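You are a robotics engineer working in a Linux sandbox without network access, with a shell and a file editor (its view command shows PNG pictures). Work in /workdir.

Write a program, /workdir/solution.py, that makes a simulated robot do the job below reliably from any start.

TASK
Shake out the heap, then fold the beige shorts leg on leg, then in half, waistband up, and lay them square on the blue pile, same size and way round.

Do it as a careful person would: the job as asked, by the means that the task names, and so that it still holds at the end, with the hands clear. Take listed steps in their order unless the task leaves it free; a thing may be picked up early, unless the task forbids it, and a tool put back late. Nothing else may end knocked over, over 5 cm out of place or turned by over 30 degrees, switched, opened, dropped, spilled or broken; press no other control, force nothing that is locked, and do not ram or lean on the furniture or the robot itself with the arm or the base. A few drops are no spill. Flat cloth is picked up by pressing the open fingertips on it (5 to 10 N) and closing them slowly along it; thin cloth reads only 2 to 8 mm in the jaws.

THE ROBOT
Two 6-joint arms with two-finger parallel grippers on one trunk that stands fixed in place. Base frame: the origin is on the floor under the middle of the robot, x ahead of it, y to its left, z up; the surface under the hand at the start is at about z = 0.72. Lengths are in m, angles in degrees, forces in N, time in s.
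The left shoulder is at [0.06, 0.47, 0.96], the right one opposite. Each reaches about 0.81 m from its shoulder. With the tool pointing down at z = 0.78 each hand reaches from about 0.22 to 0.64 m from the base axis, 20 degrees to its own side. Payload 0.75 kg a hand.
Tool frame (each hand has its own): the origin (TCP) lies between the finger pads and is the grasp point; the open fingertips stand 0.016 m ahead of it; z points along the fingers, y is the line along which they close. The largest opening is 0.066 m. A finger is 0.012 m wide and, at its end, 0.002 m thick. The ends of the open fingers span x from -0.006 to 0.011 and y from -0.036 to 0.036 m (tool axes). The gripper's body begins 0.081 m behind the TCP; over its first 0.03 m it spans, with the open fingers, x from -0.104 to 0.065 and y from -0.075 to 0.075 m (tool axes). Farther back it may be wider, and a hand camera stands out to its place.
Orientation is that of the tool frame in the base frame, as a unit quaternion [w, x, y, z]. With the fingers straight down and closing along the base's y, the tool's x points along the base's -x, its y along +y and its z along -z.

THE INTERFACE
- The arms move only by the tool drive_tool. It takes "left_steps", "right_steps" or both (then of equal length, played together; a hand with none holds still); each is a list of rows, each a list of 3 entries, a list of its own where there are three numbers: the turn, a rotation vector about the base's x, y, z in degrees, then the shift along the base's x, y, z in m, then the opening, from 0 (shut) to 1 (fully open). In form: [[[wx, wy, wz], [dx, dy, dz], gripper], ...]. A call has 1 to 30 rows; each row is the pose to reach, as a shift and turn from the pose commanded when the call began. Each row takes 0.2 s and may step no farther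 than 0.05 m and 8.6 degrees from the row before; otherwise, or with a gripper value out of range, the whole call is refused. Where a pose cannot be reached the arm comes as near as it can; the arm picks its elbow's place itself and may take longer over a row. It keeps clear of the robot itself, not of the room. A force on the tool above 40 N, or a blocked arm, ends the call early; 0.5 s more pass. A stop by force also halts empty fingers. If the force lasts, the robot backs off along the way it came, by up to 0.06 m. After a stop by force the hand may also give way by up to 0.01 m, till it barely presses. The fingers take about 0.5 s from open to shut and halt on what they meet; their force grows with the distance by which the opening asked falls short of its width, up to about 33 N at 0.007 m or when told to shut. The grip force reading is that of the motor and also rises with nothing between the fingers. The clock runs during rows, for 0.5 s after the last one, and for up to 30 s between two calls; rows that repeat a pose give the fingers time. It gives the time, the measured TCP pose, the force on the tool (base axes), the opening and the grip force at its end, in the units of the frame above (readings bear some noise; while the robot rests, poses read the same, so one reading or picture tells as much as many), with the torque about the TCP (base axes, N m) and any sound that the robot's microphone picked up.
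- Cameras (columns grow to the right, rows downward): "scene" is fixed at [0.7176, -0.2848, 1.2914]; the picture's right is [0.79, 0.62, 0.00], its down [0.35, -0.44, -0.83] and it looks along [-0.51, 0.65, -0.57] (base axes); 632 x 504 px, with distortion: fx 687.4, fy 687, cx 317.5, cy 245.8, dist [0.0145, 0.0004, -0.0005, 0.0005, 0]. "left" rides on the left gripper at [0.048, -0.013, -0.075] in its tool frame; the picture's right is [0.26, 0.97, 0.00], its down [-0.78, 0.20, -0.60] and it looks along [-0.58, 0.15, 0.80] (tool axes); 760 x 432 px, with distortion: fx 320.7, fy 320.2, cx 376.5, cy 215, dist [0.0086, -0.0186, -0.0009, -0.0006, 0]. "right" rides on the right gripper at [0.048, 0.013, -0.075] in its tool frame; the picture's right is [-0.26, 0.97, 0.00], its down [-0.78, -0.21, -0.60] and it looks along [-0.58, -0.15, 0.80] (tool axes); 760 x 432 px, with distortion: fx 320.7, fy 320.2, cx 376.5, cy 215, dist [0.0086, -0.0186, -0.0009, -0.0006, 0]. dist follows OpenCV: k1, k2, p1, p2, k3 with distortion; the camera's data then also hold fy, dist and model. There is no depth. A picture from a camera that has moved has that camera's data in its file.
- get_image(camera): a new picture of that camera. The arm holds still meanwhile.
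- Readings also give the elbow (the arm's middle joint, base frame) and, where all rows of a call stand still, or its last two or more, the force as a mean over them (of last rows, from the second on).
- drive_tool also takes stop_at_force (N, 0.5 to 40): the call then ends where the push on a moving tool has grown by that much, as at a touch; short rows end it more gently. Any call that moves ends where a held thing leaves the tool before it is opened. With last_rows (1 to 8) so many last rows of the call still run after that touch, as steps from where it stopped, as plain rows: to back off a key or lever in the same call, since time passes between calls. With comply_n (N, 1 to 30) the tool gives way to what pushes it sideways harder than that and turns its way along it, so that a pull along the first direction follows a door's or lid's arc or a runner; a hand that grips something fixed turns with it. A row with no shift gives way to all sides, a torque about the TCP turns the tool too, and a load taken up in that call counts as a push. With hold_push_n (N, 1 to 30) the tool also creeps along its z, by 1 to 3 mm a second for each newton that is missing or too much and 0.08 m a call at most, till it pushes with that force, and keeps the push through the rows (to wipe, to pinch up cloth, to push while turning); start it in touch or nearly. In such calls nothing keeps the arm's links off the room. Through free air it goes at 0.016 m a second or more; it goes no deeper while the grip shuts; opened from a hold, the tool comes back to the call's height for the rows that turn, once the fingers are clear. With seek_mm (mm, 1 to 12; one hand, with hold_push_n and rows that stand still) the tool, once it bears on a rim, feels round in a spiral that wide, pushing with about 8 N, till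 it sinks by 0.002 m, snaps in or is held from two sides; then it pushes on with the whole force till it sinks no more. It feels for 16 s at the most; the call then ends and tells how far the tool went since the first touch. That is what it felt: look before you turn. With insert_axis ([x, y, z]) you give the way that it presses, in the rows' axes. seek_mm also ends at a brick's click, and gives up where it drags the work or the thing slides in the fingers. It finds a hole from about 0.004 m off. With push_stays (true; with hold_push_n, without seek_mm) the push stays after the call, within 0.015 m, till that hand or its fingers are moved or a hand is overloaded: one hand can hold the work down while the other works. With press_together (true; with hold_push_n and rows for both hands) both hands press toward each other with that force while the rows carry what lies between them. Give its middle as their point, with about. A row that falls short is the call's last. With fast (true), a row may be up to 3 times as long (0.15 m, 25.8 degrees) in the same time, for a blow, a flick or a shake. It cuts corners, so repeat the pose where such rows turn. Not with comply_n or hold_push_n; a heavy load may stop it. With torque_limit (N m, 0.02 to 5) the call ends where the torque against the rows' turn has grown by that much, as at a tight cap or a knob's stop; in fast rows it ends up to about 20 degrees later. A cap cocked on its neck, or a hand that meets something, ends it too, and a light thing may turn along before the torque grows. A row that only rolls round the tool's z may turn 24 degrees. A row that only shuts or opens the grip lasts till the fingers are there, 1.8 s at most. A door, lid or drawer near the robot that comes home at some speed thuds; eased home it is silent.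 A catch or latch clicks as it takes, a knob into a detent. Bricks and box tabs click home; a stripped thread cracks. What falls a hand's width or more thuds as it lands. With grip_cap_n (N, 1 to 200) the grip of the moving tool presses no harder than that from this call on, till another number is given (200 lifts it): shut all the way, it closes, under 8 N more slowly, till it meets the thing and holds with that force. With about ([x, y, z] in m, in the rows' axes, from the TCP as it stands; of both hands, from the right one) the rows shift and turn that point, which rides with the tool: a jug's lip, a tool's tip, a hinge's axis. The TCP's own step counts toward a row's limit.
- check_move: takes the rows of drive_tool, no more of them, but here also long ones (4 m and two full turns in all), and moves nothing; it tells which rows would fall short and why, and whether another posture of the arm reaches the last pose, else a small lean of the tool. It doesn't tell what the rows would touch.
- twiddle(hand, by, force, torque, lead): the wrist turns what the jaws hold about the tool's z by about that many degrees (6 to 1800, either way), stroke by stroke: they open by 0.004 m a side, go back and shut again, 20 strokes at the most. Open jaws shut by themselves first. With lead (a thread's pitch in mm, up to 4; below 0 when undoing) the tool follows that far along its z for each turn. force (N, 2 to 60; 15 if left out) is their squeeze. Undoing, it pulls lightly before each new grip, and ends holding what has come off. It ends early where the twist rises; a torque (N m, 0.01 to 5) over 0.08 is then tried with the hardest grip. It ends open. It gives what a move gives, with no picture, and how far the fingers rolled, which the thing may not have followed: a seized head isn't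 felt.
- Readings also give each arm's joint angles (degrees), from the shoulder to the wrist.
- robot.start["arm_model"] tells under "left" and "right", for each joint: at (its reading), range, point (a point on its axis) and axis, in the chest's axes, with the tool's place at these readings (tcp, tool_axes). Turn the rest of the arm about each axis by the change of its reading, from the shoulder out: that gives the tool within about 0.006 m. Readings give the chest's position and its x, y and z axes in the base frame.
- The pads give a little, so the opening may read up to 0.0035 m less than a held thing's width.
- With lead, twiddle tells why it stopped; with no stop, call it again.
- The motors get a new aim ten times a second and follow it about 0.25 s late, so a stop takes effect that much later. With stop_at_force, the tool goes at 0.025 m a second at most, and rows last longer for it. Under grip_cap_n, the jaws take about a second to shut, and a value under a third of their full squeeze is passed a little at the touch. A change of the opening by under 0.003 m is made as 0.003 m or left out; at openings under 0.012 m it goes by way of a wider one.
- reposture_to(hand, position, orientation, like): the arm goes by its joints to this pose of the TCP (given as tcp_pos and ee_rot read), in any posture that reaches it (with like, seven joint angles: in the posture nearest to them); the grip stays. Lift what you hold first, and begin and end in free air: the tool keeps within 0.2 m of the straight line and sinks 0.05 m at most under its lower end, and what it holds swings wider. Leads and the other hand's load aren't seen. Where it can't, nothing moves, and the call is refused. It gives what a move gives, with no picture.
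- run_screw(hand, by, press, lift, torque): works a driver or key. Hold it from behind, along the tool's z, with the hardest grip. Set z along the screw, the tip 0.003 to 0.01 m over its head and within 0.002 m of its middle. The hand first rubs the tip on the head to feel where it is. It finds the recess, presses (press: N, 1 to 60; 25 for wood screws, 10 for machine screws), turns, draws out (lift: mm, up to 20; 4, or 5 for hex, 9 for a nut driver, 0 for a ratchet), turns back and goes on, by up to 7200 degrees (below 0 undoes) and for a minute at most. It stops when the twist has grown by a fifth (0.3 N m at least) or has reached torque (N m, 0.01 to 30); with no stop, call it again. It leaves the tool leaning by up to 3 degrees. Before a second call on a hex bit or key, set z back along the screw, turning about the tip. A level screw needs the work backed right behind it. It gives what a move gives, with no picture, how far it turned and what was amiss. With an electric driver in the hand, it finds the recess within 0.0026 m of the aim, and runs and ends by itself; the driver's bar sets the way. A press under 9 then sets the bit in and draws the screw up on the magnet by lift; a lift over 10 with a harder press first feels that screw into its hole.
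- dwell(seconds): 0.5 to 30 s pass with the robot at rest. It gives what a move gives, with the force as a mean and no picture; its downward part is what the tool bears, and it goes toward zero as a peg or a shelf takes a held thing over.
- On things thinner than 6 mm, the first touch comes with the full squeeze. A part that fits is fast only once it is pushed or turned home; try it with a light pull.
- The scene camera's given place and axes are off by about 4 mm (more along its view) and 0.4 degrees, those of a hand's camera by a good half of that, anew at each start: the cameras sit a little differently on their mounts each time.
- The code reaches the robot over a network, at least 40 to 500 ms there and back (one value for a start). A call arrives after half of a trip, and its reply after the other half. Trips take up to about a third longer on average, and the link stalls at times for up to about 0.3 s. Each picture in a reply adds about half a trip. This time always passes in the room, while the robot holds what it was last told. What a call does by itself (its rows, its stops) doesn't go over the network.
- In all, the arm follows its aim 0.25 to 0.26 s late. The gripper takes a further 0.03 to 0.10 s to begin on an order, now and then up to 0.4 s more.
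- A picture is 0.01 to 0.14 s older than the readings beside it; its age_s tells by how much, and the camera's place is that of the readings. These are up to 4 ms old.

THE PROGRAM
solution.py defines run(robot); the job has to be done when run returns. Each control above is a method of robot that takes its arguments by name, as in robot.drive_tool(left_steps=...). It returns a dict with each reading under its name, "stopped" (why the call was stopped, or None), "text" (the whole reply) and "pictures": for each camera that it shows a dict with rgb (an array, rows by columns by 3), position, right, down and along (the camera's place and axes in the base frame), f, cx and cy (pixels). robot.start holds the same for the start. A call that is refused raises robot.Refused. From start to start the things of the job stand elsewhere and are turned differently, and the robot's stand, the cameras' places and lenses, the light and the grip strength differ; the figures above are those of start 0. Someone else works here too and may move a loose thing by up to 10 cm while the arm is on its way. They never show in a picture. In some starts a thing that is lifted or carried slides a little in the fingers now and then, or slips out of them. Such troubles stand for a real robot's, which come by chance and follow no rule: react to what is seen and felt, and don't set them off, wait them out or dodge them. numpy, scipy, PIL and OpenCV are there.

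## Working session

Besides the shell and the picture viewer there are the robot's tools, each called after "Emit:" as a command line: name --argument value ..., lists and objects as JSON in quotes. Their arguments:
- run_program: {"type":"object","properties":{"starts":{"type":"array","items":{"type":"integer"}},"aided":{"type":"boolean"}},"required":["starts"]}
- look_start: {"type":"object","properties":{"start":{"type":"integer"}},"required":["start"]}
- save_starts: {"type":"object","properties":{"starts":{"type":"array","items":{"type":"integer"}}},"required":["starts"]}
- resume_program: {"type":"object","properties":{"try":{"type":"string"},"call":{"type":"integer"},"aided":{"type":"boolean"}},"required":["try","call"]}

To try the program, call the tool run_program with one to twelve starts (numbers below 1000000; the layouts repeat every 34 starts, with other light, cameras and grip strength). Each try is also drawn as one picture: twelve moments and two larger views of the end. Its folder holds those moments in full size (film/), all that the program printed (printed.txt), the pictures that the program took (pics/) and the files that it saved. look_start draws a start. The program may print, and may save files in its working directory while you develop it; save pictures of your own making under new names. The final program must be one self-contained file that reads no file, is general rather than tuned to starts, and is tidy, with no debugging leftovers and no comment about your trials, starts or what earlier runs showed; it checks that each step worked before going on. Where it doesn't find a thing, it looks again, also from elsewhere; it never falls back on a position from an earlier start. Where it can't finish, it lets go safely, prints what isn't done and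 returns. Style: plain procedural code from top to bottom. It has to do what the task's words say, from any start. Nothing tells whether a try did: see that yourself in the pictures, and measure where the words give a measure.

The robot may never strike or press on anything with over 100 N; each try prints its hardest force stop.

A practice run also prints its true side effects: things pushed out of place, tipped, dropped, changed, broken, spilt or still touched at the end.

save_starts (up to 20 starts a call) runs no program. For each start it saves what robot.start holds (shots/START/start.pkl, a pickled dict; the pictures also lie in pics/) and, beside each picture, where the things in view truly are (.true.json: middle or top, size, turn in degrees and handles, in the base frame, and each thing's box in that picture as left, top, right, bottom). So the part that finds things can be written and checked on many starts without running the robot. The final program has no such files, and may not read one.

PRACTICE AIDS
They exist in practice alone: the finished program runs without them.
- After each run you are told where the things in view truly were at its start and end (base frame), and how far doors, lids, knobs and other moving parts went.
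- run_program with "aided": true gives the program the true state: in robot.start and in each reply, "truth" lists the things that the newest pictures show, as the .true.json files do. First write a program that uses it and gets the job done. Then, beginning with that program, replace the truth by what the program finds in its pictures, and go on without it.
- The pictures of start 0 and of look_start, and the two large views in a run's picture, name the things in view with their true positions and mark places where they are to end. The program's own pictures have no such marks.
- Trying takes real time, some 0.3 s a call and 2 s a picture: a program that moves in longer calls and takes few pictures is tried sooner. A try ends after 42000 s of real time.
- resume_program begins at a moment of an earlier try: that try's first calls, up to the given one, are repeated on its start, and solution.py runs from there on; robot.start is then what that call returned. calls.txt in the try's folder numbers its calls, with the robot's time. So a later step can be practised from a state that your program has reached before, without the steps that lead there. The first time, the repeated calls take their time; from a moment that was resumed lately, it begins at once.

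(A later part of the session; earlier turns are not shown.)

```bash
cd /workdir; cat dev/b_see.py; cat dev/c_find.py
```

```text
# ---------------------------------------------------------------- cameras

def finger_mask(h, shape):
    """Pixels of a hand's picture that its own fingers hide."""
    mask = np.zeros(shape, np.uint8)
    if h in HANDS:
        fingers = OPEN_FINGERS if S['reply'][h + '_width'] > HALF_OPENING else SHUT_FINGERS
        mask = cv2.dilate(cv2.fillPoly(mask, [np.array(finger) for finger in fingers], 1), disc(16))
    return (mask[:, ::-1] if h == 'right' else mask) > 0


def disc(radius):
    return cv2.getStructuringElement(cv2.MORPH_ELLIPSE, (2 * int(radius) + 1,) * 2)


def colour_kinds(rgb):
    """The colour class of each pixel, with red and blue balanced on the table's green."""
    r, g, b = cv2.split(cv2.GaussianBlur(rgb, (0, 0), 1.0) + 3)
    burnt = r > 250
    green = (r < 0.95 * g) & (b < g) & (r + b < 1.82 * g) & (g > 60)
    darkest, redness = 45, 0.96
    if green.sum() > 2000:
        gain = np.clip(np.sqrt(1.08 / np.median(b[green] / r[green])), 0.92, 1.05)
        r, b, darkest = r / gain, b * gain, max(darkest, 0.42 * np.median(g[green]))
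        redness = np.clip(1.2 * np.median(r[green] / g[green]), 0.96, 1.02)
    kind = np.zeros(r.shape, np.uint8)
    kind[(b > 1.06 * r) & (b > 1.02 * g) & (b > 35)] = GREY_BLUE
    kind[(b > 1.3 * r) & (b > 1.2 * g) & (b > 35)] = BLUE
    kind[(r < 0.95 * g) & (b < 0.99 * g) & (r + b < 1.86 * g) & (g > 28)] = GREEN
    kind[(r > redness * g) & (b < 0.93 * r) & (r > darkest) | burnt] = TAN
    return kind


def make_view(h, picture):
    """A picture with its colour classes and the joint readings that go with it."""
    view = dict(picture, hand=h, place=np.array(picture['position'], float),
                axes=np.array([picture['right'], picture['down'], picture['along']], float),
                lens=np.array([[picture['f'], 0, picture['cx']], [0, picture['fy'], picture['cy']], [0, 0, 1]]),
                dist=np.array(picture['dist'], float))
    view['given'] = view['place'], view['axes']
    if h in HANDS:
        sign = -SIDE[h]
        view['joints'] = np.array(S['reply'][h + '_joint angles'])[[0, 1, 3, 4, 5, 6]] * [sign, 1, 1, sign, 1, sign]
    view['kind'] = colour_kinds(np.asarray(picture['rgb'], np.float32))
    view['kind'][finger_mask(h, view['kind'].shape)] = HIDDEN
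    view['rim'] = green_rim(view)
    return view


def camera_rays(view, pixels):
    flat = cv2.undistortPoints(np.array(pixels, float).reshape(-1, 1, 2), view['lens'], view['dist']).reshape(-1, 2)
    return unit(np.c_[flat, np.ones(len(flat))])


def project(view, points):
    local = (np.asarray(points) - view['place']) @ view['axes'].T
    depth = np.maximum(local[..., 2], 1e-4)
    x, y = np.clip(local[..., 0] / depth, -9, 9), np.clip(local[..., 1] / depth, -9, 9)
    k1, k2, p1, p2, k3 = view['dist']
    r = np.minimum(x * x + y * y, 2.5)
    gain = 1 + k1 * r + k2 * r ** 2 + k3 * r ** 3
    return np.stack([view['cx'] + view['f'] * (x * gain + 2 * p1 * x * y + p2 * (r + 2 * x * x)),
                     view['cy'] + view['fy'] * (y * gain + p1 * (r + 2 * y * y) + 2 * p2 * x * y)], -1)


def green_rim(view):
    """Rays to the borders of the table's green, and the normal of the plane each border runs in."""
    green = cv2.morphologyEx(np.uint8(view['kind'] == GREEN), cv2.MORPH_OPEN, disc(1))
    clear = cv2.erode(np.uint8(~np.isin(view['kind'], (HIDDEN, BLUE))), disc(5), borderValue=0)
    here, ahead = [np.zeros((1, 2))], [np.ones((1, 2))]
    for line in cv2.findContours(green, cv2.RETR_LIST, cv2.CHAIN_APPROX_NONE)[0]:
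        line = line[:, 0]
        if len(line) > 100:
            after, before = np.roll(line, -8, 0), np.roll(line, 8, 0)
            straight = np.linalg.norm((after + before) / 2 - line, axis=1) < 1.3
            keep = straight & (clear[line[:, 1], line[:, 0]] > 0) & (np.arange(len(line)) % 5 == 0)
            along = unit(after - before)
            border = line + 0.5 * along[:, ::-1] * [-1, 1]
            here.append(border[keep])
            ahead.append((border + along)[keep])
    rays = camera_rays(view, np.vstack(here))
    return rays, unit(np.cross(rays, camera_rays(view, np.vstack(ahead))))


def box_corners(box):
    """Corners of (x, y, length, width, yaw), anticlockwise."""
    half = np.array([[1, 1], [-1, 1], [-1, -1], [1, -1]]) * box[2:4] / 2
    return box[:2] + half[:, :1] * towards(box[4]) + half[:, 1:] * towards(box[4] + 90)


def place_of(box):
    return box[[0, 1, 4]]


def landmarks(place, table, board):
    """The edges of table and board that border on green as seen from place: their two ends."""
    edges = []
    for box, top in ((table, TABLE), (board, TABLE + BOARD_THICKNESS)):
        if box is not None:
            corners = box_corners(box)
            for a, b in zip(corners, np.roll(corners, -1, 0)):
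                z = TABLE if (place[:2] - a) @ towards(heading(b - a) - 90) > 0 else top
                edges.append([at(a, z), at(b, z)][::1 if box is table else -1])
    return np.array(edges)


def match_edges(view, place, axes, edges, tolerance):
    """For each border ray, the edge it lies on, or -1."""
    rays, normals = view['rim'][0] @ axes, view['rim'][1] @ axes
    a, b = edges[:, 0] - place, edges[:, 1] - place
    planes = unit(np.cross(a, b))
    miss = np.abs(rays @ planes.T)
    miss[(rays @ np.cross(planes, a).T < 0) | (rays @ np.cross(b, planes).T < 0) | (normals @ planes.T < 0.975)] = 9
    return np.where(miss.min(1) < tolerance, miss.argmin(1), -1)


def edge_misses(view, place, axes, edges, match):
    planes = unit(np.cross(edges[:, 0] - place, edges[:, 1] - place))
    return (view['rim'][0][match >= 0] @ axes * planes[match[match >= 0]]).sum(1)


def true_camera(view, errors):
    """Place and axes of a camera, and how far its tool is off, given joint and mount errors."""
    place, axes = view['given']
    shift, turn = np.zeros(3), np.eye(3)
    if 'joints' in view:
        read, true = forward(view['hand'], view['joints']), forward(view['hand'], view['joints'] + errors[6:])
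        shift, turn = true[0] - read[0], true[1] @ read[1].T
        place = true[0] + turn @ (place - read[0])
    axes = cv2.Rodrigues(np.radians(errors[3:6]))[0] @ axes @ turn.T
    return place + errors[:3] @ axes, axes, shift


def calibrate(views, tolerances):
    """Fits the table, the board and each camera's errors so that all views agree on their edges."""
    mount = [0.0025] * 3 + [0.25] * 3
    spread = {'table': [0.05, 0.2, 0.05, 0.2, 1], 'board': [0.02] * 4 + [5], 'scene': [0.004] * 3 + [0.4] * 3,
              'left': mount + [1, 1, 1, 3, 3, 3], 'right': mount + [1, 1, 1, 3, 3, 3]}
    fit = S['fit']
    names = list(fit)
    cuts = np.cumsum([len(fit[name]) for name in names])[:-1]
    scale = np.concatenate([spread[name] for name in names])
    prior = np.concatenate([fit[name] * (name in ('table', 'board')) for name in names])

    def sights(x):
        guess = dict(zip(names, np.split(x, cuts)))
        for view in views:
            place, axes, shift = true_camera(view, guess[view['hand']])
            yield (view, place, axes, landmarks(place, guess['table'], guess.get('board'))), shift

    def misfit(x, matches, weights, tolerance):
        parts = [(x - prior) / scale]
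        for (sight, shift), match, weight in zip(sights(x), matches, weights):
            parts += [weight * np.arcsinh(edge_misses(*sight, match) * 8 / tolerance), shift / 0.012]
        return np.concatenate(parts)

    x = np.concatenate([fit[name] for name in names])
    for tolerance in tolerances:
        matches = [match_edges(*sight, tolerance) for sight, _ in sights(x)]
        weights = [np.sqrt(4 / (12 + np.bincount(m + 1)))[m[m >= 0] + 1] for m in matches]
        x = least_squares(misfit, x, x_scale=scale, max_nfev=4, args=(matches, weights, tolerance)).x
    fit.update(zip(names, np.split(x, cuts)))
    for view in views:
        view['place'], view['axes'], _ = true_camera(view, fit[view['hand']])


def settle(view):
    """Applies the calibration to a new view and trims its turn to the edges that it shows."""
    place, axes, _ = true_camera(view, S['fit'][view['hand']])
    edges = landmarks(place, S['fit']['table'], None)
    match = match_edges(view, place, axes, edges, 0.015)
    weight = np.sqrt(4 / (30 + np.bincount(match + 1)))[match[match >= 0] + 1]

    def misfit(turn):
        misses = edge_misses(view, place, cv2.Rodrigues(turn)[0] @ axes, edges, match)
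        return np.r_[weight * np.arcsinh(misses / 0.003), turn / 0.003]

    view['place'], view['axes'] = place, cv2.Rodrigues(least_squares(misfit, np.zeros(3), x_scale=0.003).x)[0] @ axes
    return view


# ---------------------------------------------------------------- maps of the table top

def to_cell(xy):
    return (np.asarray(xy)[..., :2] - MAP_ORIGIN) / CELL


def to_table(cell):
    return np.asarray(cell) * CELL + MAP_ORIGIN


def cells_of(mask):
    return to_table(np.argwhere(mask)[:, ::-1])


def polygon_mask(corners):
    return cv2.fillPoly(np.zeros(MAP_SHAPE, np.uint8), [np.int32(np.round(to_cell(corners)))], 1) > 0


def box_mask(box, margin=0.0):
    return polygon_mask(box_corners(box + np.array([0, 0, 2, 2, 0]) * margin))


def morph(mask, operation, radius):
    return cv2.morphologyEx(np.uint8(mask), operation, disc(round(radius / CELL))) > 0


def depth_in(mask):
    """How far inside the mask each cell lies; below zero outside."""
    inside, outside = (cv2.distanceTransform(np.uint8(part), cv2.DIST_L2, 5) for part in (mask, ~mask))
    return (inside - outside) * CELL


def sample(mask, points):
    cell = np.clip(np.round(to_cell(points)).astype(int), 0, np.array(MAP_SHAPE[::-1]) - 1)
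    return mask[cell[..., 1], cell[..., 0]]


def top_view(view, z, layer='kind'):
    """The picture as it falls on the level z, cell by cell."""
    rows, columns = np.mgrid[1.5:MAP_SHAPE[0]:4, 1.5:MAP_SHAPE[1]:4]
    pixels = project(view, np.dstack([to_table(np.dstack([columns, rows])), np.full(rows.shape, z)]))
    pixels = cv2.resize(np.float32(pixels), MAP_SHAPE[::-1])
    return cv2.remap(view[layer], pixels, None, cv2.INTER_NEAREST, borderValue=HIDDEN)


def blobs(mask):
    """The filled connected parts of a mask, largest first."""
    lines = cv2.findContours(np.uint8(mask), cv2.RETR_EXTERNAL, cv2.CHAIN_APPROX_NONE)[0]
    lines = sorted((line for line in lines if cv2.contourArea(line) * CELL ** 2 > 0.004), key=cv2.contourArea)
    return [cv2.drawContours(np.zeros(MAP_SHAPE, np.uint8), [line], 0, 1, -1) > 0 for line in lines[::-1]]


def outline(mask):
    lines = cv2.findContours(np.uint8(mask), cv2.RETR_EXTERNAL, cv2.CHAIN_APPROX_NONE)[0]
    return to_table(max(lines, key=len)[::-1, 0])


def fit_box(mask):
    """The smallest box around a mask, its length running away from the robot."""
    centre, size, yaw = cv2.minAreaRect(np.float32(outline(mask)))
    quarters = round(yaw / 90)
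    return np.array([*centre, *np.roll(size, quarters) + CELL, yaw - 90 * quarters])


def guess_table(views):
    """A first box around the green that the views show."""
    kinds = np.array([top_view(view, TABLE) for view in views])
    found = blobs((kinds == GREEN).sum(0) > 0.4 * (kinds != HIDDEN).sum(0))
    if not found:
        return None
    green = cells_of(found[0])
    near, far = np.percentile(green[:, 0], [10, 90]) @ np.array([[9, -1], [-1, 9]]) / 8
    rays = [(view['place'], view['rim'][0] @ view['axes']) for view in views]
    ys = np.concatenate([place[1] + (TABLE - place[2]) * (ray[:, 1] / ray[:, 2])[ray[:, 2] < -0.4] for place, ray in rays])
    right, left = np.percentile(ys, [2.5, 99])
    return np.array([(near + far) / 2, (left + right) / 2, far - near, left - right, 0])


def find_pile(views):
    """Where the top of the blue pile is, or None."""
    kinds = np.array([top_view(view, TABLE + PILE_HEIGHT - 0.005) for view in views])
    blue = np.isin(kinds, (BLUE, GREY_BLUE)).sum(0) > 2 * np.isin(kinds, (GREEN, TAN)).sum(0)
    deep = (kinds == BLUE).sum(0) / np.maximum((kinds != HIDDEN).sum(0), 1)
    found = [blob for blob in blobs(morph(blue & box_mask(S['fit']['table']), cv2.MORPH_OPEN, 0.008))
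             if deep[blob].sum() * CELL ** 2 > 0.015]
    return max(found, key=lambda blob: deep[blob].mean(), default=None)


def guess_board(views, pile):
    """A first box around the board under the pile."""
    kinds = np.array([top_view(view, TABLE + BOARD_THICKNESS) for view in views])
    wood = (kinds == TAN).sum(0) > np.maximum(2 * (kinds == GREEN).sum(0), 0.2 * (kinds != HIDDEN).sum(0))
    board = morph(wood & box_mask(pile, 0.035) | box_mask(pile, 0.004), cv2.MORPH_CLOSE, 0.01)
    return fit_box(morph(board, cv2.MORPH_OPEN, 0.06))

def find_cloth(views):
    """Where the beige cloth covers the table, and where bare table was seen."""
    kinds = np.array([top_view(view, TABLE + 0.006) for view in views])
    bare = morph((kinds == GREEN).any(0), cv2.MORPH_OPEN, 0.004)
    tan = (kinds == TAN).any(0) & ~bare & box_mask(S['fit']['table'], -0.006) & ~box_mask(S['fit']['board'], 0.008)
    found = blobs(morph(morph(tan, cv2.MORPH_CLOSE, 0.002), cv2.MORPH_OPEN, 0.002))
    warmth = np.zeros(MAP_SHAPE)
    for view, kind in zip(views, kinds):
        rgb = top_view(view, TABLE + 0.006, 'rgb') + 3.0
        warmth += (kind == TAN) * (1 - rgb[..., 2] / rgb[..., 0])
    warmth /= np.maximum((kinds == TAN).sum(0), 1)
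    found = [blob for blob in found if cells_of(blob)[:, 1].min() < S['fit']['board'][1]]
    return max(found, key=lambda blob: (warmth[blob] ** 2).sum()) if found else None, bare


def find_corners(cloth, bare):
    """The corners of the cloth's outline that stand against bare table."""
    line = outline(cloth)
    length = np.r_[0, np.cumsum(np.linalg.norm(np.diff(line[::2], axis=0), axis=1))]
    line = np.stack([np.interp(np.arange(0, length[-1], CELL), length, axis) for axis in line[::2].T], 1)
    back, ahead = unit(np.roll(line, 7, 0) - line), unit(np.roll(line, -7, 0) - line)
    opening = (heading(back.T) - heading(ahead.T)) % 360
    near_bare = morph(bare, cv2.MORPH_DILATE, 0.008)
    corners = []
    for i in np.flatnonzero(opening < 140):
        if np.roll(opening, 8 - i)[:17].argmin() != 8:
            continue
        arms = [line[(i + way_round * np.arange(3, 17)) % len(line)] for way_round in (1, -1)]
        edges = [unit(arm[7:].mean(0) - arm[:7].mean(0)) for arm in arms]
        angle = (heading(edges[1]) - heading(edges[0])) % 360
        if not 40 < angle < 135 or sample(near_bare, np.vstack(arms)).mean() < 0.8:
            continue
        reach = np.linalg.solve(np.array([edges[0], -edges[1]]).T, arms[1].mean(0) - arms[0].mean(0))
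        point = arms[0].mean(0) + reach[0] * edges[0]
        runs = []
        for way_round, edge in zip((1, -1), edges):
            rest = line[(i + way_round * np.arange(4, 120)) % len(line)] - point
            astray = np.abs(rest @ towards(heading(edge) + 90)) > 0.002 + 0.1 * np.abs(rest @ edge)
            runs.append(CELL * (4 + np.r_[astray, True].argmax()))
        ring = point + 0.045 * towards(np.arange(0, 360, 5)).T
        corners.append({'point': point, 'edges': edges, 'angle': angle, 'runs': runs,
                        'blunt': np.linalg.norm(line - point, axis=1).min(), 'crowd': sample(cloth, ring).mean()})
    return corners


def find_tip(cloth, point, outward, radius=0.07):
    """The bit of the cloth near point that lies farthest outward, as a list of one corner or of none."""
    cells = cells_of(cloth)
    near = cells[np.linalg.norm(cells - point, axis=1) < radius]
    if len(near) == 0:
        return []
    tip = near[near @ outward > (near @ outward).max() - CELL].mean(0)
    inward = heading(cells[np.linalg.norm(cells - tip, axis=1) < 0.035].mean(0) - tip)
    return [{'point': tip, 'edges': [towards(inward - 45), towards(inward + 45)], 'blunt': 0.0}]


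def roundness(corner):
    """Small for the sharp square corner of a waistband, large for a fold."""
    return corner['blunt'] / 0.002 + abs(corner['angle'] - 90) / 12 + abs(corner['crowd'] - 0.26) / 0.04


def edge_point(cloth, point, outward, lane=0.012):
    """Where the cloth ends on the way outward through point."""
    along, across = np.meshgrid(np.arange(-0.07, 0.07, CELL), np.linspace(-lane, lane, 7))
    inside = sample(cloth, point + along[..., None] * outward + across[..., None] * towards(heading(outward) + 90))
    return point + outward * (along[inside].max() if inside.any() else 0.0)


def edge_line(cloth, a, b):
    """A place on the edge that runs about from a to b with the cloth on its left, headed along it."""
    outward = towards(heading(b - a) - 90)
    edge = np.array([edge_point(cloth, a + (b - a) * s, outward, CELL) for s in np.linspace(0.08, 0.92, 20)])
    fit = cv2.fitLine(np.float32(edge), cv2.DIST_L1, 0, 1e-4, 1e-4).ravel()
    return np.r_[fit[2:], heading(fit[:2] * np.sign(fit[:2] @ (b - a)))]


def waist_ends(cloth, left, right):
    """The two ends of the waistband's edge, which lies towards the robot from about left to about right."""
    edge, ends = edge_line(cloth, left, right), []
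    outward = towards(edge[2] - 90)
    for guess, sideways in ((left, -towards(edge[2])), (right, towards(edge[2]))):
        end = within(edge, (seen_from(edge, guess)[0], 0.024))
        end = edge_point(cloth, end, sideways, 0.006) + 0.024 * outward
        ends.append(edge_point(cloth, end - 0.022 * sideways, outward) + 0.022 * sideways)
    return ends


def find_inseam(view, hem, down):
    """Where the legs meet on the line of the hems: at the sharpest line that runs along them."""
    offsets = np.arange(0.1, -0.1, -CELL / 2)
    line = hem + offsets[:, None] * towards(heading(down) + 90)
    grid = line - np.arange(0.012, 0.09, CELL)[:, None, None] * down
    pixels = np.float32(project(view, np.dstack([grid, np.full(grid.shape[:2], TABLE + 0.012)])))
    strip = np.log(cv2.remap(np.float32(view['rgb'][..., 0]) + 10, pixels, None, cv2.INTER_LINEAR, borderMode=cv2.BORDER_REPLICATE))
    fine, coarse = (cv2.GaussianBlur(strip, (0, 0), blur, sigmaY=2) for blur in (1.2, 2.4))
    sharp = cv2.GaussianBlur(((fine - coarse) ** 2).mean(0)[None], (0, 0), 12)[0]
    return line[np.argmax(sharp * (1 - (offsets / 0.1) ** 2) ** 2)]


def fold_corner(cloth, planned):
    """Where the second fold is to meet the first one, headed down the legs of the doubled shorts."""
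    place = planned
    for _ in range(2):
        fold = edge_line(cloth, *within(place, [(-0.2, 0), (0.06, 0)]))
        waist, hem = (edge_line(cloth, *within(place, end)) for end in ([(-RISE, 0.18), (-RISE, 0.04)], [(LEG, 0.07), (LEG, 0.25)]))
        along = seen_from(fold, [waist[:2], hem[:2], planned[:2]])[:, 0] + [S['pile'][2], -LEG - 0.004, -0.004] - ROLL
        place = np.r_[within(fold, (np.clip(along[0], np.median(along) - 0.008, np.median(along) + 0.008), 0)), fold[2]]
    note('along', along - along[2])  # DEV
    return place


def misfit(cloth, shape, ignored=False):
    """How far the cloth sticks out of an outline or falls short of it, away from the board and the ignored cells."""
    inside, counted = polygon_mask(shape), ~(box_mask(S['fit']['board'], 0.03) | ignored)
    return max(-depth_in(a)[b & counted].min(initial=0) for a, b in ((inside, cloth), (cloth, inside)))


def doubled_misfit(cloth, place):
    """The same for the outline of shorts that lie leg on leg."""
    middle = within(place, DOUBLED.mean(0))
    shape = DOUBLED - DOUBLED.mean(0)
    return misfit(cloth, within(best_fit(np.float32(cloth) * 2 - 1, shape, np.r_[middle, place[2]], middle, 0.3, 15), shape))


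def cloth_shift(view, cloth, point):
    """How far the cloth's outline near point lies from its place in the map; None if it is gone."""
    kind, centre, span = top_view(view, TABLE + 0.008), tuple(np.round(to_cell(point))), 12
    tan = (kind == TAN) & ~box_mask(S['fit']['board'], 0.012)
    seen = cv2.getRectSubPix(np.float32(tan) - np.isin(kind, (GREEN, BLUE, GREY_BLUE)), (49, 49), centre)
    if np.abs(seen).sum() < 200:
        return np.zeros(2)
    known = cv2.getRectSubPix(np.float32(cloth) * 2 - 1, (49 + 2 * span,) * 2, centre)
    agreement = cv2.matchTemplate(known, seen, cv2.TM_CCORR).ravel() / np.abs(seen).sum()
    shifts = (span - np.mgrid[:2 * span + 1, :2 * span + 1][::-1].reshape(2, -1).T) * CELL
    best = np.argmax(agreement - 2.5 * np.linalg.norm(shifts, axis=1))
    note('track', np.round(shifts[best] * 1000), float(agreement[best]))  # DEV
    return shifts[best] if agreement[best] > 0.55 else None


def cast(view, line, height, level):
    """The cells of a level that the view shows in line with an outline this high above the table."""
    eye = view['place']
    return polygon_mask(eye[:2] + (line - eye[:2]) * (eye[2] - level) / (eye[2] - TABLE - height))


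def cloth_evidence(views, level):
    """Cell by cell, 1 where the views show cloth at this level, -1 where they show none, 0 where they can't tell."""
    seen = np.zeros(MAP_SHAPE, np.float32)
    for view in views:
        kind, top = top_view(view, level), cast(view, within(place_of(S['pile']), S['shape']), PILE_HEIGHT, level)
        wood = morph(cast(view, box_corners(S['fit']['board']), BOARD_THICKNESS, level) & ~top, cv2.MORPH_DILATE, 0.006)
        seen += np.float32((kind == TAN) & ~wood) - np.isin(kind, (GREEN, BLUE))
    return np.clip(seen, -1, 1)


def basket_evidence(views):
    """The same for the grey basket, at the level of its rim."""
    seen, level = np.zeros(MAP_SHAPE, np.float32), TABLE + BASKET_HEIGHT
    for view in views:
        kind, table = top_view(view, level), cast(view, box_corners(S['fit']['table']), 0, level)
        seen += np.isin(kind, (BLUE, GREY_BLUE)) | (kind == 0) & morph(table, cv2.MORPH_ERODE, 0.01)
        seen -= 4 * (kind == GREEN) + (kind == TAN)
    return np.clip(seen, -1, 1) * (box_mask(S['fit']['table'], 0.03) & ~box_mask(S['fit']['board'], 0.08))


def find_basket(views):
    """A box around the basket's rim, or None."""
    grey = morph(morph(basket_evidence(views) > 0, cv2.MORPH_CLOSE, 0.006), cv2.MORPH_OPEN, 0.04)
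    found = [blob for blob in blobs(grey) if cells_of(blob)[:, 1].max() < S['fit']['board'][1]]
    return fit_box(found[0]) if found else None


def best_fit(seen, shape, guess, pivot, stiffness, span=35):
    """The place near guess where an outline covers most evidence; it turns freely about pivot, and shifts against stiffness."""
    half, fits = 125, []
    patch = cv2.getRectSubPix(cv2.GaussianBlur(seen, (0, 0), 4), (2 * (half + span) + 1,) * 2, tuple(to_cell(guess)))
    shifts = (np.mgrid[:2 * span + 1, :2 * span + 1][::-1].reshape(2, -1).T - span) * CELL
    for turn in range(-25, 26):
        line = np.int32(np.round(within(np.array([half, half, guess[2] + turn]), shape / CELL)))
        stencil = cv2.fillPoly(np.zeros((2 * half + 1,) * 2, np.float32), [line], 1)
        swing = within(np.r_[pivot, turn], guess[:2] - pivot) - guess[:2]
        score = cv2.matchTemplate(patch, stencil, cv2.TM_CCORR).ravel() - stiffness * ((shifts - swing) ** 2).sum(1) / CELL ** 2
        fits.append((score.max() - 0.3 * turn ** 2, guess + np.r_[shifts[score.argmax()], turn]))
    return max(fits, key=lambda fit: fit[0])[1]


def find_shape(views, guess, pivot, stiffness, lifted=False):
    """The place near guess of cloth with the pile's outline; its near edge is left out if that is lifted."""
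    on_pile = sample(box_mask(S['pile']), within(guess, 0.7 * S['shape'])).mean()
    seen = cloth_evidence(views, TABLE + 0.012 + PILE_HEIGHT * on_pile)
    if lifted:
        seen[box_mask(np.r_[within(guess, (-0.17, 0)), 0.2, 0.5, guess[2]])] = 0
    return best_fit(seen, S['shape'], guess, pivot, stiffness)
```

```bash
cd /workdir; sed -n 1,420p dev/d_job.py
```

```text
# ---------------------------------------------------------------- looking

def picture(h):
    reply = S['robot'].get_image(camera=h)
    record(h, reply)  # DEV
    view = make_view(h, reply['pictures'][h])
    return settle(view) if 'board' in S['fit'] else view


def rest_way(h):
    p = np.array([0.33, 0.42 * SIDE[h], 1.08])
    return way(p, radial(h, p, 15, 60 * SIDE[h]), 1, 0.12, by_joints=True)


def look_way(h, xy, height, swing=0):
    """Waypoint from which the hand's camera sees xy from above, between its fingers."""
    for lean_to in azimuth(h, xy) + SIDE[h] * np.arange(swing, -41, -10):
        for lean in range(47, 100, 4):
            tool = orient(lean_to + 155 * SIDE[h], lean, lean_to)
            ray = tool.apply([-0.78, 0.13 * SIDE[h], 0.62])
            p = at(xy, TABLE) + ray * height / ray[2] - tool.apply([0.048, -0.013 * SIDE[h], -0.075])
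            if reachable(h, p, tool, 0.025):
                return way(p, tool, 1, 0.12, by_joints=True)
    note('NO LOOK', h, xy)  # DEV
    return rest_way(h)


def look(targets, height, swings=(0,), parked=()):
    """Pictures from above of each hand's target."""
    views = []
    for swing in swings:
        ways = {h: [look_way(h, xy, height, swing)] for h, xy in targets.items()}
        move({**ways, **{h: [rest_way(h)] for h in parked}}, hold=1)
        views += [picture(h) for h in targets]
    return views


def watch():
    """A picture of the pile and what lies beside it, from the right hand high on its own side."""
    wrist = at(SHOULDER['right'][:2] + 0.4 * towards(azimuth('right', S['pile'])), 1.38)
    tool = radial('right', wrist, 15 + np.degrees(np.arctan2(distance('right', S['pile']) - 0.53, 0.55)), -150)
    if (tool * S['right'][1].inv()).magnitude() > np.radians(5):
        move({'right': [way(wrist + HAND * tool.apply(UP), tool, 1, 0.12, by_joints=True)]}, hold=1)
    return picture('right')


def survey():
    """Looks round, calibrates the cameras and finds table, pile, heap and basket."""
    views = [make_view(h, start) for h, start in S['robot'].start['pictures'].items()]
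    for rise in (0.0, 0.1):
        for x, y, z, lean, twist in SURVEY_POSES:
            move({h: [way([x, y * SIDE[h], z + rise], radial(h, [x, y * SIDE[h]], lean, twist * SIDE[h]), 1, 0.1)]
                  for h in HANDS}, hold=1)
            views += [picture(h) for h in HANDS]
        table = guess_table(views)
        if table is None:
            continue
        S['fit']['table'] = table
        calibrate(views, (0.15, 0.08, 0.04))
        pile = find_pile(views)
        if pile is None:
            continue
        S['fit']['board'] = guess_board(views, fit_box(pile))
        calibrate(views, (0.04, 0.02))
        cloth, pile = find_cloth(views)[0], find_pile(views)
        if cloth is None or pile is None:
            continue
        S['pile'], S['middle'], S['basket'] = fit_box(pile), cells_of(cloth).mean(0), find_basket(views)
        S['shape'] = seen_from(place_of(S['pile']), outline(pile))
        S['clutter'] = np.zeros(MAP_SHAPE, bool) if S['basket'] is None else box_mask(S['basket'], 0.008)
        S['near'] = np.sort(box_corners(S['fit']['table'])[:, 0])[:2].mean()
        note('survey', S['near'], S['basket'], S['pile'], S['fit']['left'][6:].round(1), S['fit']['right'][6:].round(1))  # DEV
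        return True
    return False


# ---------------------------------------------------------------- handling cloth

def touch_point(xy, tool, level=TABLE):
    """Where the TCP is when the fingertips touch this level at xy."""
    axes = tool.as_matrix()
    tip = TIP_DEPTH * axes[:, 2]
    return at(xy - tip[:2], level - tip[2] - min(0.011 * axes[2, 0], -0.006 * axes[2, 0]))


def clears_clutter(p, tool):
    """Whether the gripper keeps off what else stands on the table."""
    body = p + tool.apply(GRIPPER)
    return not (sample(S['clutter'], body) & (body[:, 2] < TABLE + BASKET_HEIGHT + 0.005)).any()


def has_room(p, tool):
    """Whether the gripper and the wrist keep off the clutter and off the robot's own stand."""
    along = tool.apply(UP)[0]
    return p[0] - 0.07 * along > NEAREST and p[0] - 0.29 * along > NEAREST - 0.08 and clears_clutter(p, tool)


def clears_left_arm(left, p, tool):
    """Whether the right gripper keeps to the right of the left arm in its pose left."""
    wrist = (left[0] - 0.27 * left[1].apply(UP))[:2]
    body = p + tool.apply([[0, 0, -HAND], [-0.085, 0, -0.11]])
    return seen_from(np.r_[wrist, azimuth('left', wrist)], body[:, :2])[:, 1].max() < -0.095


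def pinch_tool(h, places, yaws, leeway=30, best_lean=0, left=None):
    """The tool with level fingertips and about the best lean that reaches the places, its pads about along one of yaws."""
    choices = [(abs(off) * 20 / max(leeway, 1) + abs(lean - best_lean) + 25 * rank, yaw + off, lean)
               for rank, yaw in enumerate(yaws) for off in range(-leeway, leeway + 1, 10) for lean in range(-36, 46, 4)]
    for _, yaw, lean in sorted(choices):
        tool = orient(yaw, lean, yaw if abs(wrap(yaw - azimuth(h, places[0]))) < 90 else yaw + 180)
        if all(has_room(p, tool) and reachable(h, p - 0.01 * UP, tool, 0.012) and (not left or clears_left_arm(left, p, tool))
               for p in (touch_point(xy, tool) for xy in places)):
            return tool
    return None


def edge_bite(h, point, outward, yaws, **limits):
    """A pinch over an edge: one finger pins the cloth, the other sweeps in from beside it."""
    start = point + outward * (HALF_OPENING - BITE)
    places = [start, start - outward * SWEEP]
    return places + [pinch_tool(h, places, yaws, **limits)]


def ridge_bite(h, edge, outward, yaw, inset, offs=range(0, 91, 10), left=None):
    """A pinch of all layers next to an edge: both fingers stand on the cloth, with the pads as near yaw as the arm allows."""
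    for off in offs:
        place = edge - outward * max(inset, MARGIN + HALF_OPENING * towards(off)[1])
        tool = pinch_tool(h, [place], [yaw - SIDE[h] * off], 0, left=left)
        if tool is not None:
            break
    return [place, place - 0.002 * outward, tool]


def corner_bite(h, corner, facing, depth, **limits):
    """A pinch across the tip of a corner."""
    inward = unit(sum(corner['edges']))
    place = corner['point'] + inward * (depth + corner['blunt'])
    return [place, place + 0.003 * inward, pinch_tool(h, [place], [heading(inward) + facing], 50, **limits)]


def holds(hands, least=0.0005, most=0.035):
    return all(least < S['reply'][h + '_width'] < most for h in hands)


def has_time():
    """Whether it is early enough to shake the shorts out once more."""
    return S['reply']['time_s'] < PATIENCE


def press(touch):
    """Sinks the fingertips of each hand onto its touch point till they push on the cloth."""
    for h in touch:
        S['sent'][h] = reading(h)
    push = {'hold': 5, 'tries': 1, 'hold_push_n': PUSH, 'insert_axis': [0, 0, -1]}
    if not move({h: [way(touch[h] + 0.004 * UP, rows=3)] for h in touch}, **push):
        move({h: [way(rows=3)] for h in touch}, **push)
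    report('press', touch)  # DEV
    for h in touch:
        S[h][0] = at(S[h][0], measured(h)[0][2] - 0.005)
        S['sent'][h] = with_errors(h, *S[h][:2], -1)


def pinch(bites, cloth=None, opening=1.0, trust=1.0, level=TABLE):
    """Presses the open fingertips down and closes them; a bite is where they land, where they meet, and the tool."""
    if any(tool is None for _, _, tool in bites.values()):
        note('no tool', {h: b[0].round(3) for h, b in bites.items()})  # DEV
        return False
    S['facing'].update({h: 90 * np.sign(tool.apply([-1, 0, 0])[1]) for h, (_, _, tool) in bites.items()})
    touch = {h: touch_point(start - SKID * towards(azimuth(h, start)), tool, level) for h, (start, _, tool) in bites.items()}
    ways = {}
    for h, (_, _, tool) in bites.items():
        back = -tool.apply(UP) if cloth is not None and tool.apply([1, 0, 0])[2] < 0 else UP
        above = way(touch[h] + 0.09 * back + 0.08 * UP, tool, 1, 0.11, by_joints=True)
        ways[h] = [above if turn == h else way() for turn in bites] + [way(touch[h] + 0.09 * back)]
    if not move(ways):
        return False
    tag('hover')  # DEV
    for h in bites if cloth is not None else ():
        shift = cloth_shift(picture(h), cloth, bites[h][0])
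        if shift is None:
            return False
        touch[h][:2] += trust * shift
    move({h: [way(touch[h] + 0.055 * UP, grip=opening), way(touch[h] + 0.025 * UP)] for h in bites})
    report('low', bites)  # DEV
    press(touch)
    meet = {h: S[h][0] + at(end - start, 0) for h, (start, end, _) in bites.items()}
    move({h: [way(meet[h], grip=0.15, rows=5), way(meet[h] + 0.006 * UP, grip=0)] for h in bites}, hold=1, grip_cap_n=200)
    report('shut', bites)  # DEV
    move({h: [way(meet[h] + 0.012 * UP, grip=0), way(rows=2), way(meet[h] + 0.05 * UP, rows=2)] for h in bites},
         grip_cap_n=SQUEEZE)
    report('lift', bites)  # DEV
    if not holds(bites, 0.0012):
        release(bites)
        return False
    return True


def release(hands, away=np.zeros(2), rise=0.0):
    """Opens the fingers, and on leaving wipes what stood up between them down towards away."""
    ways = {}
    for h in hands:
        p, tool = S[h][:2]
        ways[h] = []
        for far, up, grip, rows in ((0.01, 0.002 + rise, 0.55, 3), (0.04, 0.01 + rise, 0.55, 3), (0.048, 0.05, 0.55, 2),
                                    (0.03, 0.13, 1, 2)):
            pose = np.maximum(p + at(far * away, up), [min(p[0], NEAREST + 0.01), -1, 0]), tool
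            if not (reachable(h, *pose) and clears_clutter(*pose)):
                pose = carry(h, pose[0] + GRIP_DEPTH * tool.apply(UP), tool_yaw(h), lean=30)['pose'][:2]
            ways[h].append(way(*pose, grip, rows=rows))
    move(ways, grip_cap_n=200)


def set_back(hands, shift=np.zeros(2)):
    """Lowers what was just pinched onto the table again, and lets go."""
    move({h: [way(S[h][0] + at(shift, -0.035), rows=3)] for h in hands})
    release(hands)


def pinch_layers(bites, cloth, thickness):
    """Pinches, and again with a hand whose jaws read too thin or too thick; whether they read thick enough in the end."""
    for attempt, depth in enumerate((0.0, 0.011, 0.022, 0.022)):
        amiss = {h: [point + depth * (not holds([h], BULKY)) * unit(end - start) for point in (start, end)] + [tool]
                 for h, (start, end, tool) in bites.items() if not holds([h], thickness, BULKY if attempt < 3 else 0.035)}
        if not amiss:
            break
        held = [h for h in amiss if holds([h])]
        if held:
            set_back(held)
        pinch(amiss, cloth if len(amiss) == len(bites) else None)
    return holds(bites, thickness)


def carry(h, tip, yaw, step=0.048, lean=0):
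    """Waypoint that brings the fingertips to tip, or as far above it as the clutter asks for."""
    for rise in np.arange(0, 0.13, 0.01):
        p, tool = reach_pose(h, np.r_[max(tip[0], STAND), tip[1], tip[2] + rise], yaw, lean)
        if all(clears_clutter(p + at(0.02 * towards(angle), -0.012), tool) for angle in range(0, 360, 90)):
            break
    return way(p, tool, step=step)


def tool_yaw(h):
    """The yaw that the hand's tool would have if it stood upright, counted on from the arm's own heading."""
    _, _, z, w = (S[h][1] * DOWN.inv()).as_quat()
    return azimuth(h, S[h][0]) + wrap(2 * np.degrees(np.arctan2(z, w)) - azimuth(h, S[h][0]))


def dangle(xy, z, wrist, step):
    """Waypoint for the left hand while the shorts hang from it; wrist is its twist and its swing."""
    return way(*reach_pose('left', at(xy, z), azimuth('left', xy) + wrist[0], 42, wrist[1]), step=step, by_joints=True)


def shake(hands, times):
    move({h: [way(S[h][0] - 0.1 * k * UP, step=0.12) for _ in range(times) for k in (1, 0)] for h in hands}, hold=1)
    report('shake', hands)  # DEV
    return holds(hands)


def carry_between(span, stations):
    """Carries an edge between the hands; a station is its middle, its yaw, the row length and the tools' lean."""
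    move({h: [carry(h, middle + at(SIDE[h] * span / 2 * towards(yaw + 90), 0), yaw + S['facing'][h], step, lean)
              for middle, yaw, step, lean in stations] for h in HANDS})
    return holds(HANDS)


def fling(lane):
    """Shakes the shorts by their waistband, swings them out along the lane and draws them back to its start."""
    far = max((s for s in np.arange(0.2, 0.42, 0.01)
               if all(distance(h, within(lane, (s, SIDE[h] * WAIST_SPAN / 2))) < FARTHEST for h in HANDS)), default=0.2)
    stroke = np.interp(far, (0.25, 0.33), (0.35, 0.3))
    track = [(far - stroke, 1.31, 0.08, 57), (far, 1.27, stroke / 2.9, 66), (far + 0.008, 1.265, 0.1, 66),
             (far + 0.008, 1.16, 0.12, 63), (far - 0.03, 1.06, 0.12, 54), (0.13, 0.86, 0.07, 27), (0.03, 0.77, 0.045, 0),
             (0, TABLE + 0.012, 0.03, 0)]
    stations = [(at(within(lane, (s, 0)), z), lane[2], step, lean) for s, z, step, lean in track]
    if not (carry_between(WAIST_SPAN - 0.05, [([0.36, lane[1], 1.0], 0, 0.06, 30)])
            and carry_between(WAIST_SPAN, stations[:1]) and shake(HANDS, 3)):
        return False
    snap('scene', 'spread'); note('fling', lane, float(far))  # DEV
    return carry_between(WAIST_SPAN, stations[1:])


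def free_lane():
    """The place from which the table is free for the open shorts, between the pile and the basket."""
    pile, basket = box_corners(S['fit']['board'])[2, 1], cells_of(S['clutter'])[:, 1].max(initial=-1)
    return np.array([max(0.31, S['near'] + 0.08), min(pile - 0.225, np.clip(basket + 0.19, 0.03, 0.07)), 5])


def put_down(by_corner=False):
    """Shakes out what the hands still hold and draws it down onto the table; marks the held or the lowest corner as next."""
    lane, held = free_lane(), [h for h in HANDS if holds([h])]
    if len(held) == 2:
        span = np.linalg.norm(fingertip('left') - fingertip('right'))
        carry_between(span, [(at(within(lane, (0.12, 0)), 1.0), 0, 0.06, 33)])
        release(['right'])
    for h in held[:1]:
        track = HELD_CORNER_TRACK if by_corner else LOWEST_CORNER_TRACK
        points = [at(within(lane, (s, side * SIDE[h] - 0.04)), TABLE + z) for s, side, z in track]
        move({OTHER[h]: [rest_way(OTHER[h])]})
        move({h: [carry(h, at(fingertip(h), max(fingertip(h)[2], 1.05)), tool_yaw(h)), carry(h, points[0], tool_yaw(h), 0.08)]})
        shake([h], 2)
        move({h: [carry(h, p, tool_yaw(h), 0.06) for p in points[1:]]})
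        onward = unit(points[-1][:2] - points[1][:2])
        S['tip'] = (fingertip(h)[:2], onward) if by_corner else (points[1][:2], -onward, 0.25)
        S['middle'] = within(lane, (0.16, 0))
        release([h], onward * by_corner)


# ---------------------------------------------------------------- making room

def mark_basket(place):
    S['basket'][[0, 1, 4]] = place
    S['clutter'] = box_mask(S['basket'], 0.008)


def see_basket():
    """Looks for the basket about where it was left; whether it was seen."""
    tag('basket')  # DEV
    guess, shape = place_of(S['basket']), box_corners(S['basket'] * [0, 0, 1, 1, 0])
    for height, swing in ((0.5, 0), (0.58, -20)):
        seen = basket_evidence(look({'right': guess[:2]}, height, (swing,), ['left']))
        place = best_fit(seen, shape, guess, guess[:2], 0.3, 60)
        note('basket', place, [TR.get('work basket', {}).get(k) for k in ('centre', 'yaw')])  # DEV
        if seen[polygon_mask(within(place, shape))].mean() > 0.45:
            mark_basket(place)
            return True
    return False


def wall_pose(place):
    """The pose in which the right hand holds the near end of the basket's right wall when the basket is at place."""
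    p = at(within(place, [0.05, 0] - S['basket'][2:4] / 2), TABLE + BASKET_HEIGHT - 0.014)
    tools = [orient(place[2], lean, place[2]) for lean in sorted(range(0, 57, 2), key=lambda lean: abs(lean - 32))]
    return p, next((tool for tool in tools if reachable('right', p, tool, 0.008)), tools[0])


def slide_basket(goal):
    """The right hand slides the basket by its wall to the place goal; whether it was then seen there."""
    for _ in range(3):
        poses = [wall_pose(place) for place in np.linspace(place_of(S['basket']), goal, 5)]
        p, tool = poses[0]
        if move({'right': [way(p + 0.1 * UP, tool, 1, 0.11, by_joints=True), way(p + 0.05 * UP), way(p, rows=2)]}, tries=1):
            move({'right': [way(grip=0, rows=4)]}, hold=1, grip_cap_n=WALL_GRIP)
        if holds(['right']):
            move({'right': [way(*pose, step=0.03) for pose in poses[1:]]})
            mark_basket(goal)
        p, tool = S['right'][:2]
        move({'right': [way(grip=0.7, rows=3), way(p + 0.06 * (UP - tool.apply(UP)), rows=3)]}, grip_cap_n=200)
        if not see_basket():
            return False
        if np.linalg.norm(S['basket'][:2] - goal[:2]) < 0.025 and abs(S['basket'][4] - goal[2]) < 12:
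            return True
    return False


def far_corner():
    """The place in the table's far right corner where the basket is out of the way."""
    table = S['fit']['table']
    return np.r_[within(place_of(table), ((table - S['basket'])[2:4] / 2 - 0.012) * [1, -1]), table[4]]


# ---------------------------------------------------------------- shaking out

def see_heap(spread, attempt):
    """Where the cloth lies and where the table is bare; a heap is seen from close by, spread shorts by both hands."""
    if not spread:
        return find_cloth(look({'left': S['middle']}, 0.42 + 0.04 * attempt, (0, SWING), ['right']))
    views = look({h: S['middle'] + [0.01, 0.16 * SIDE[h]] for h in HANDS}, 0.52 + 0.02 * attempt)
    move({h: [rest_way(h)] for h in HANDS})
    return find_cloth(views)


def take_first_corner():
    """The left hand pinches the marked corner, else the one most like the waistband's; the right one fetches it if need be."""
    spread = S['tip'] is not None
    for attempt in range(5):
        tag('heap')  # DEV
        cloth, bare = see_heap(spread or attempt > 2, attempt)
        if cloth is None:
            continue
        S['middle'] = cells_of(cloth).mean(0)
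        corners = (find_tip(cloth, *S['tip']) if S['tip'] else []) + sorted(find_corners(cloth, bare), key=roundness)
        dev_corner(corners, (2, 3))  # DEV
        choices = ((h, corner, corner_bite(h, corner, facing, 0.016)) for corner in corners[:4]
                   for h, facing in (('left', 180), ('right', 0), ('right', 180)))
        h, corner, bite = next((choice for choice in choices if choice[2][2] is not None), (None,) * 3)
        if not (bite and pinch({h: bite}, cloth, 0.72, 0)):
            S['tip'] = S['tip'] if attempt < 2 else None
        elif h == 'right':
            put_down(by_corner=True)
        elif attempt >= 2 or holds([h], most=ONE_CORNER):
            return True
        else:
            outward = -unit(sum(corner['edges']))
            S['tip'] = corner['point'] + 0.03 * outward, outward
            set_back([h], 0.03 * outward)
    return False


def far_corners(cloth, bare, goal):
    """The corners near goal that may end the waistband, whose other end the left hand holds."""
    held, found = fingertip('left'), []
    for corner in find_corners(cloth, bare):
        span, to_hand = np.linalg.norm(at(corner['point'], TABLE) - held), unit(held[:2] - corner['point'])
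        if (0.26 < span < 0.38 and max(edge @ to_hand for edge in corner['edges']) > 0.3
                and np.linalg.norm(corner['point'] - goal) < 0.13 and roundness(corner) < 8):
            found.append(corner)
    dev_corner(sorted(found, key=roundness), (2, 3), find_corners(cloth, bare), held)  # DEV
    return sorted(found, key=roundness)


def take_second_corner():
    """Shakes the shorts from the left hand, lays them out in a curve, and pinches the waistband's far corner."""
    goal = np.array([max(0.33, S['near'] + 0.14), min(0.05, box_corners(S['fit']['board'])[:, 1].min() - 0.24)])
    shear = np.array([[1, max(0.05 - goal[1], 0) / 0.55], [0, 1]])
    over_pile = PILE_HEIGHT * (goal[1] < 0.05)
    curve = (((-0.033, 0.295), 1.37 + 1.5 * over_pile, 0.1), ((-0.043, 0.32), 1.26 + over_pile, 0.08), ((0.06, 0.04), 1.09, 0.07),
             ((0.1, -0.072), 1.02, 0.06), ((0.2, -0.077), 0.95, 0.05), ((0.275, -0.07), 0.875, 0.04))
    peeling = (((0.285, 0.03), (-0.01, -0.075), 0.4), ((0.25, 0.16), (0.02, -0.11), 0.43), ((0.16, 0.26), (0.02, -0.11), 0.43))
```

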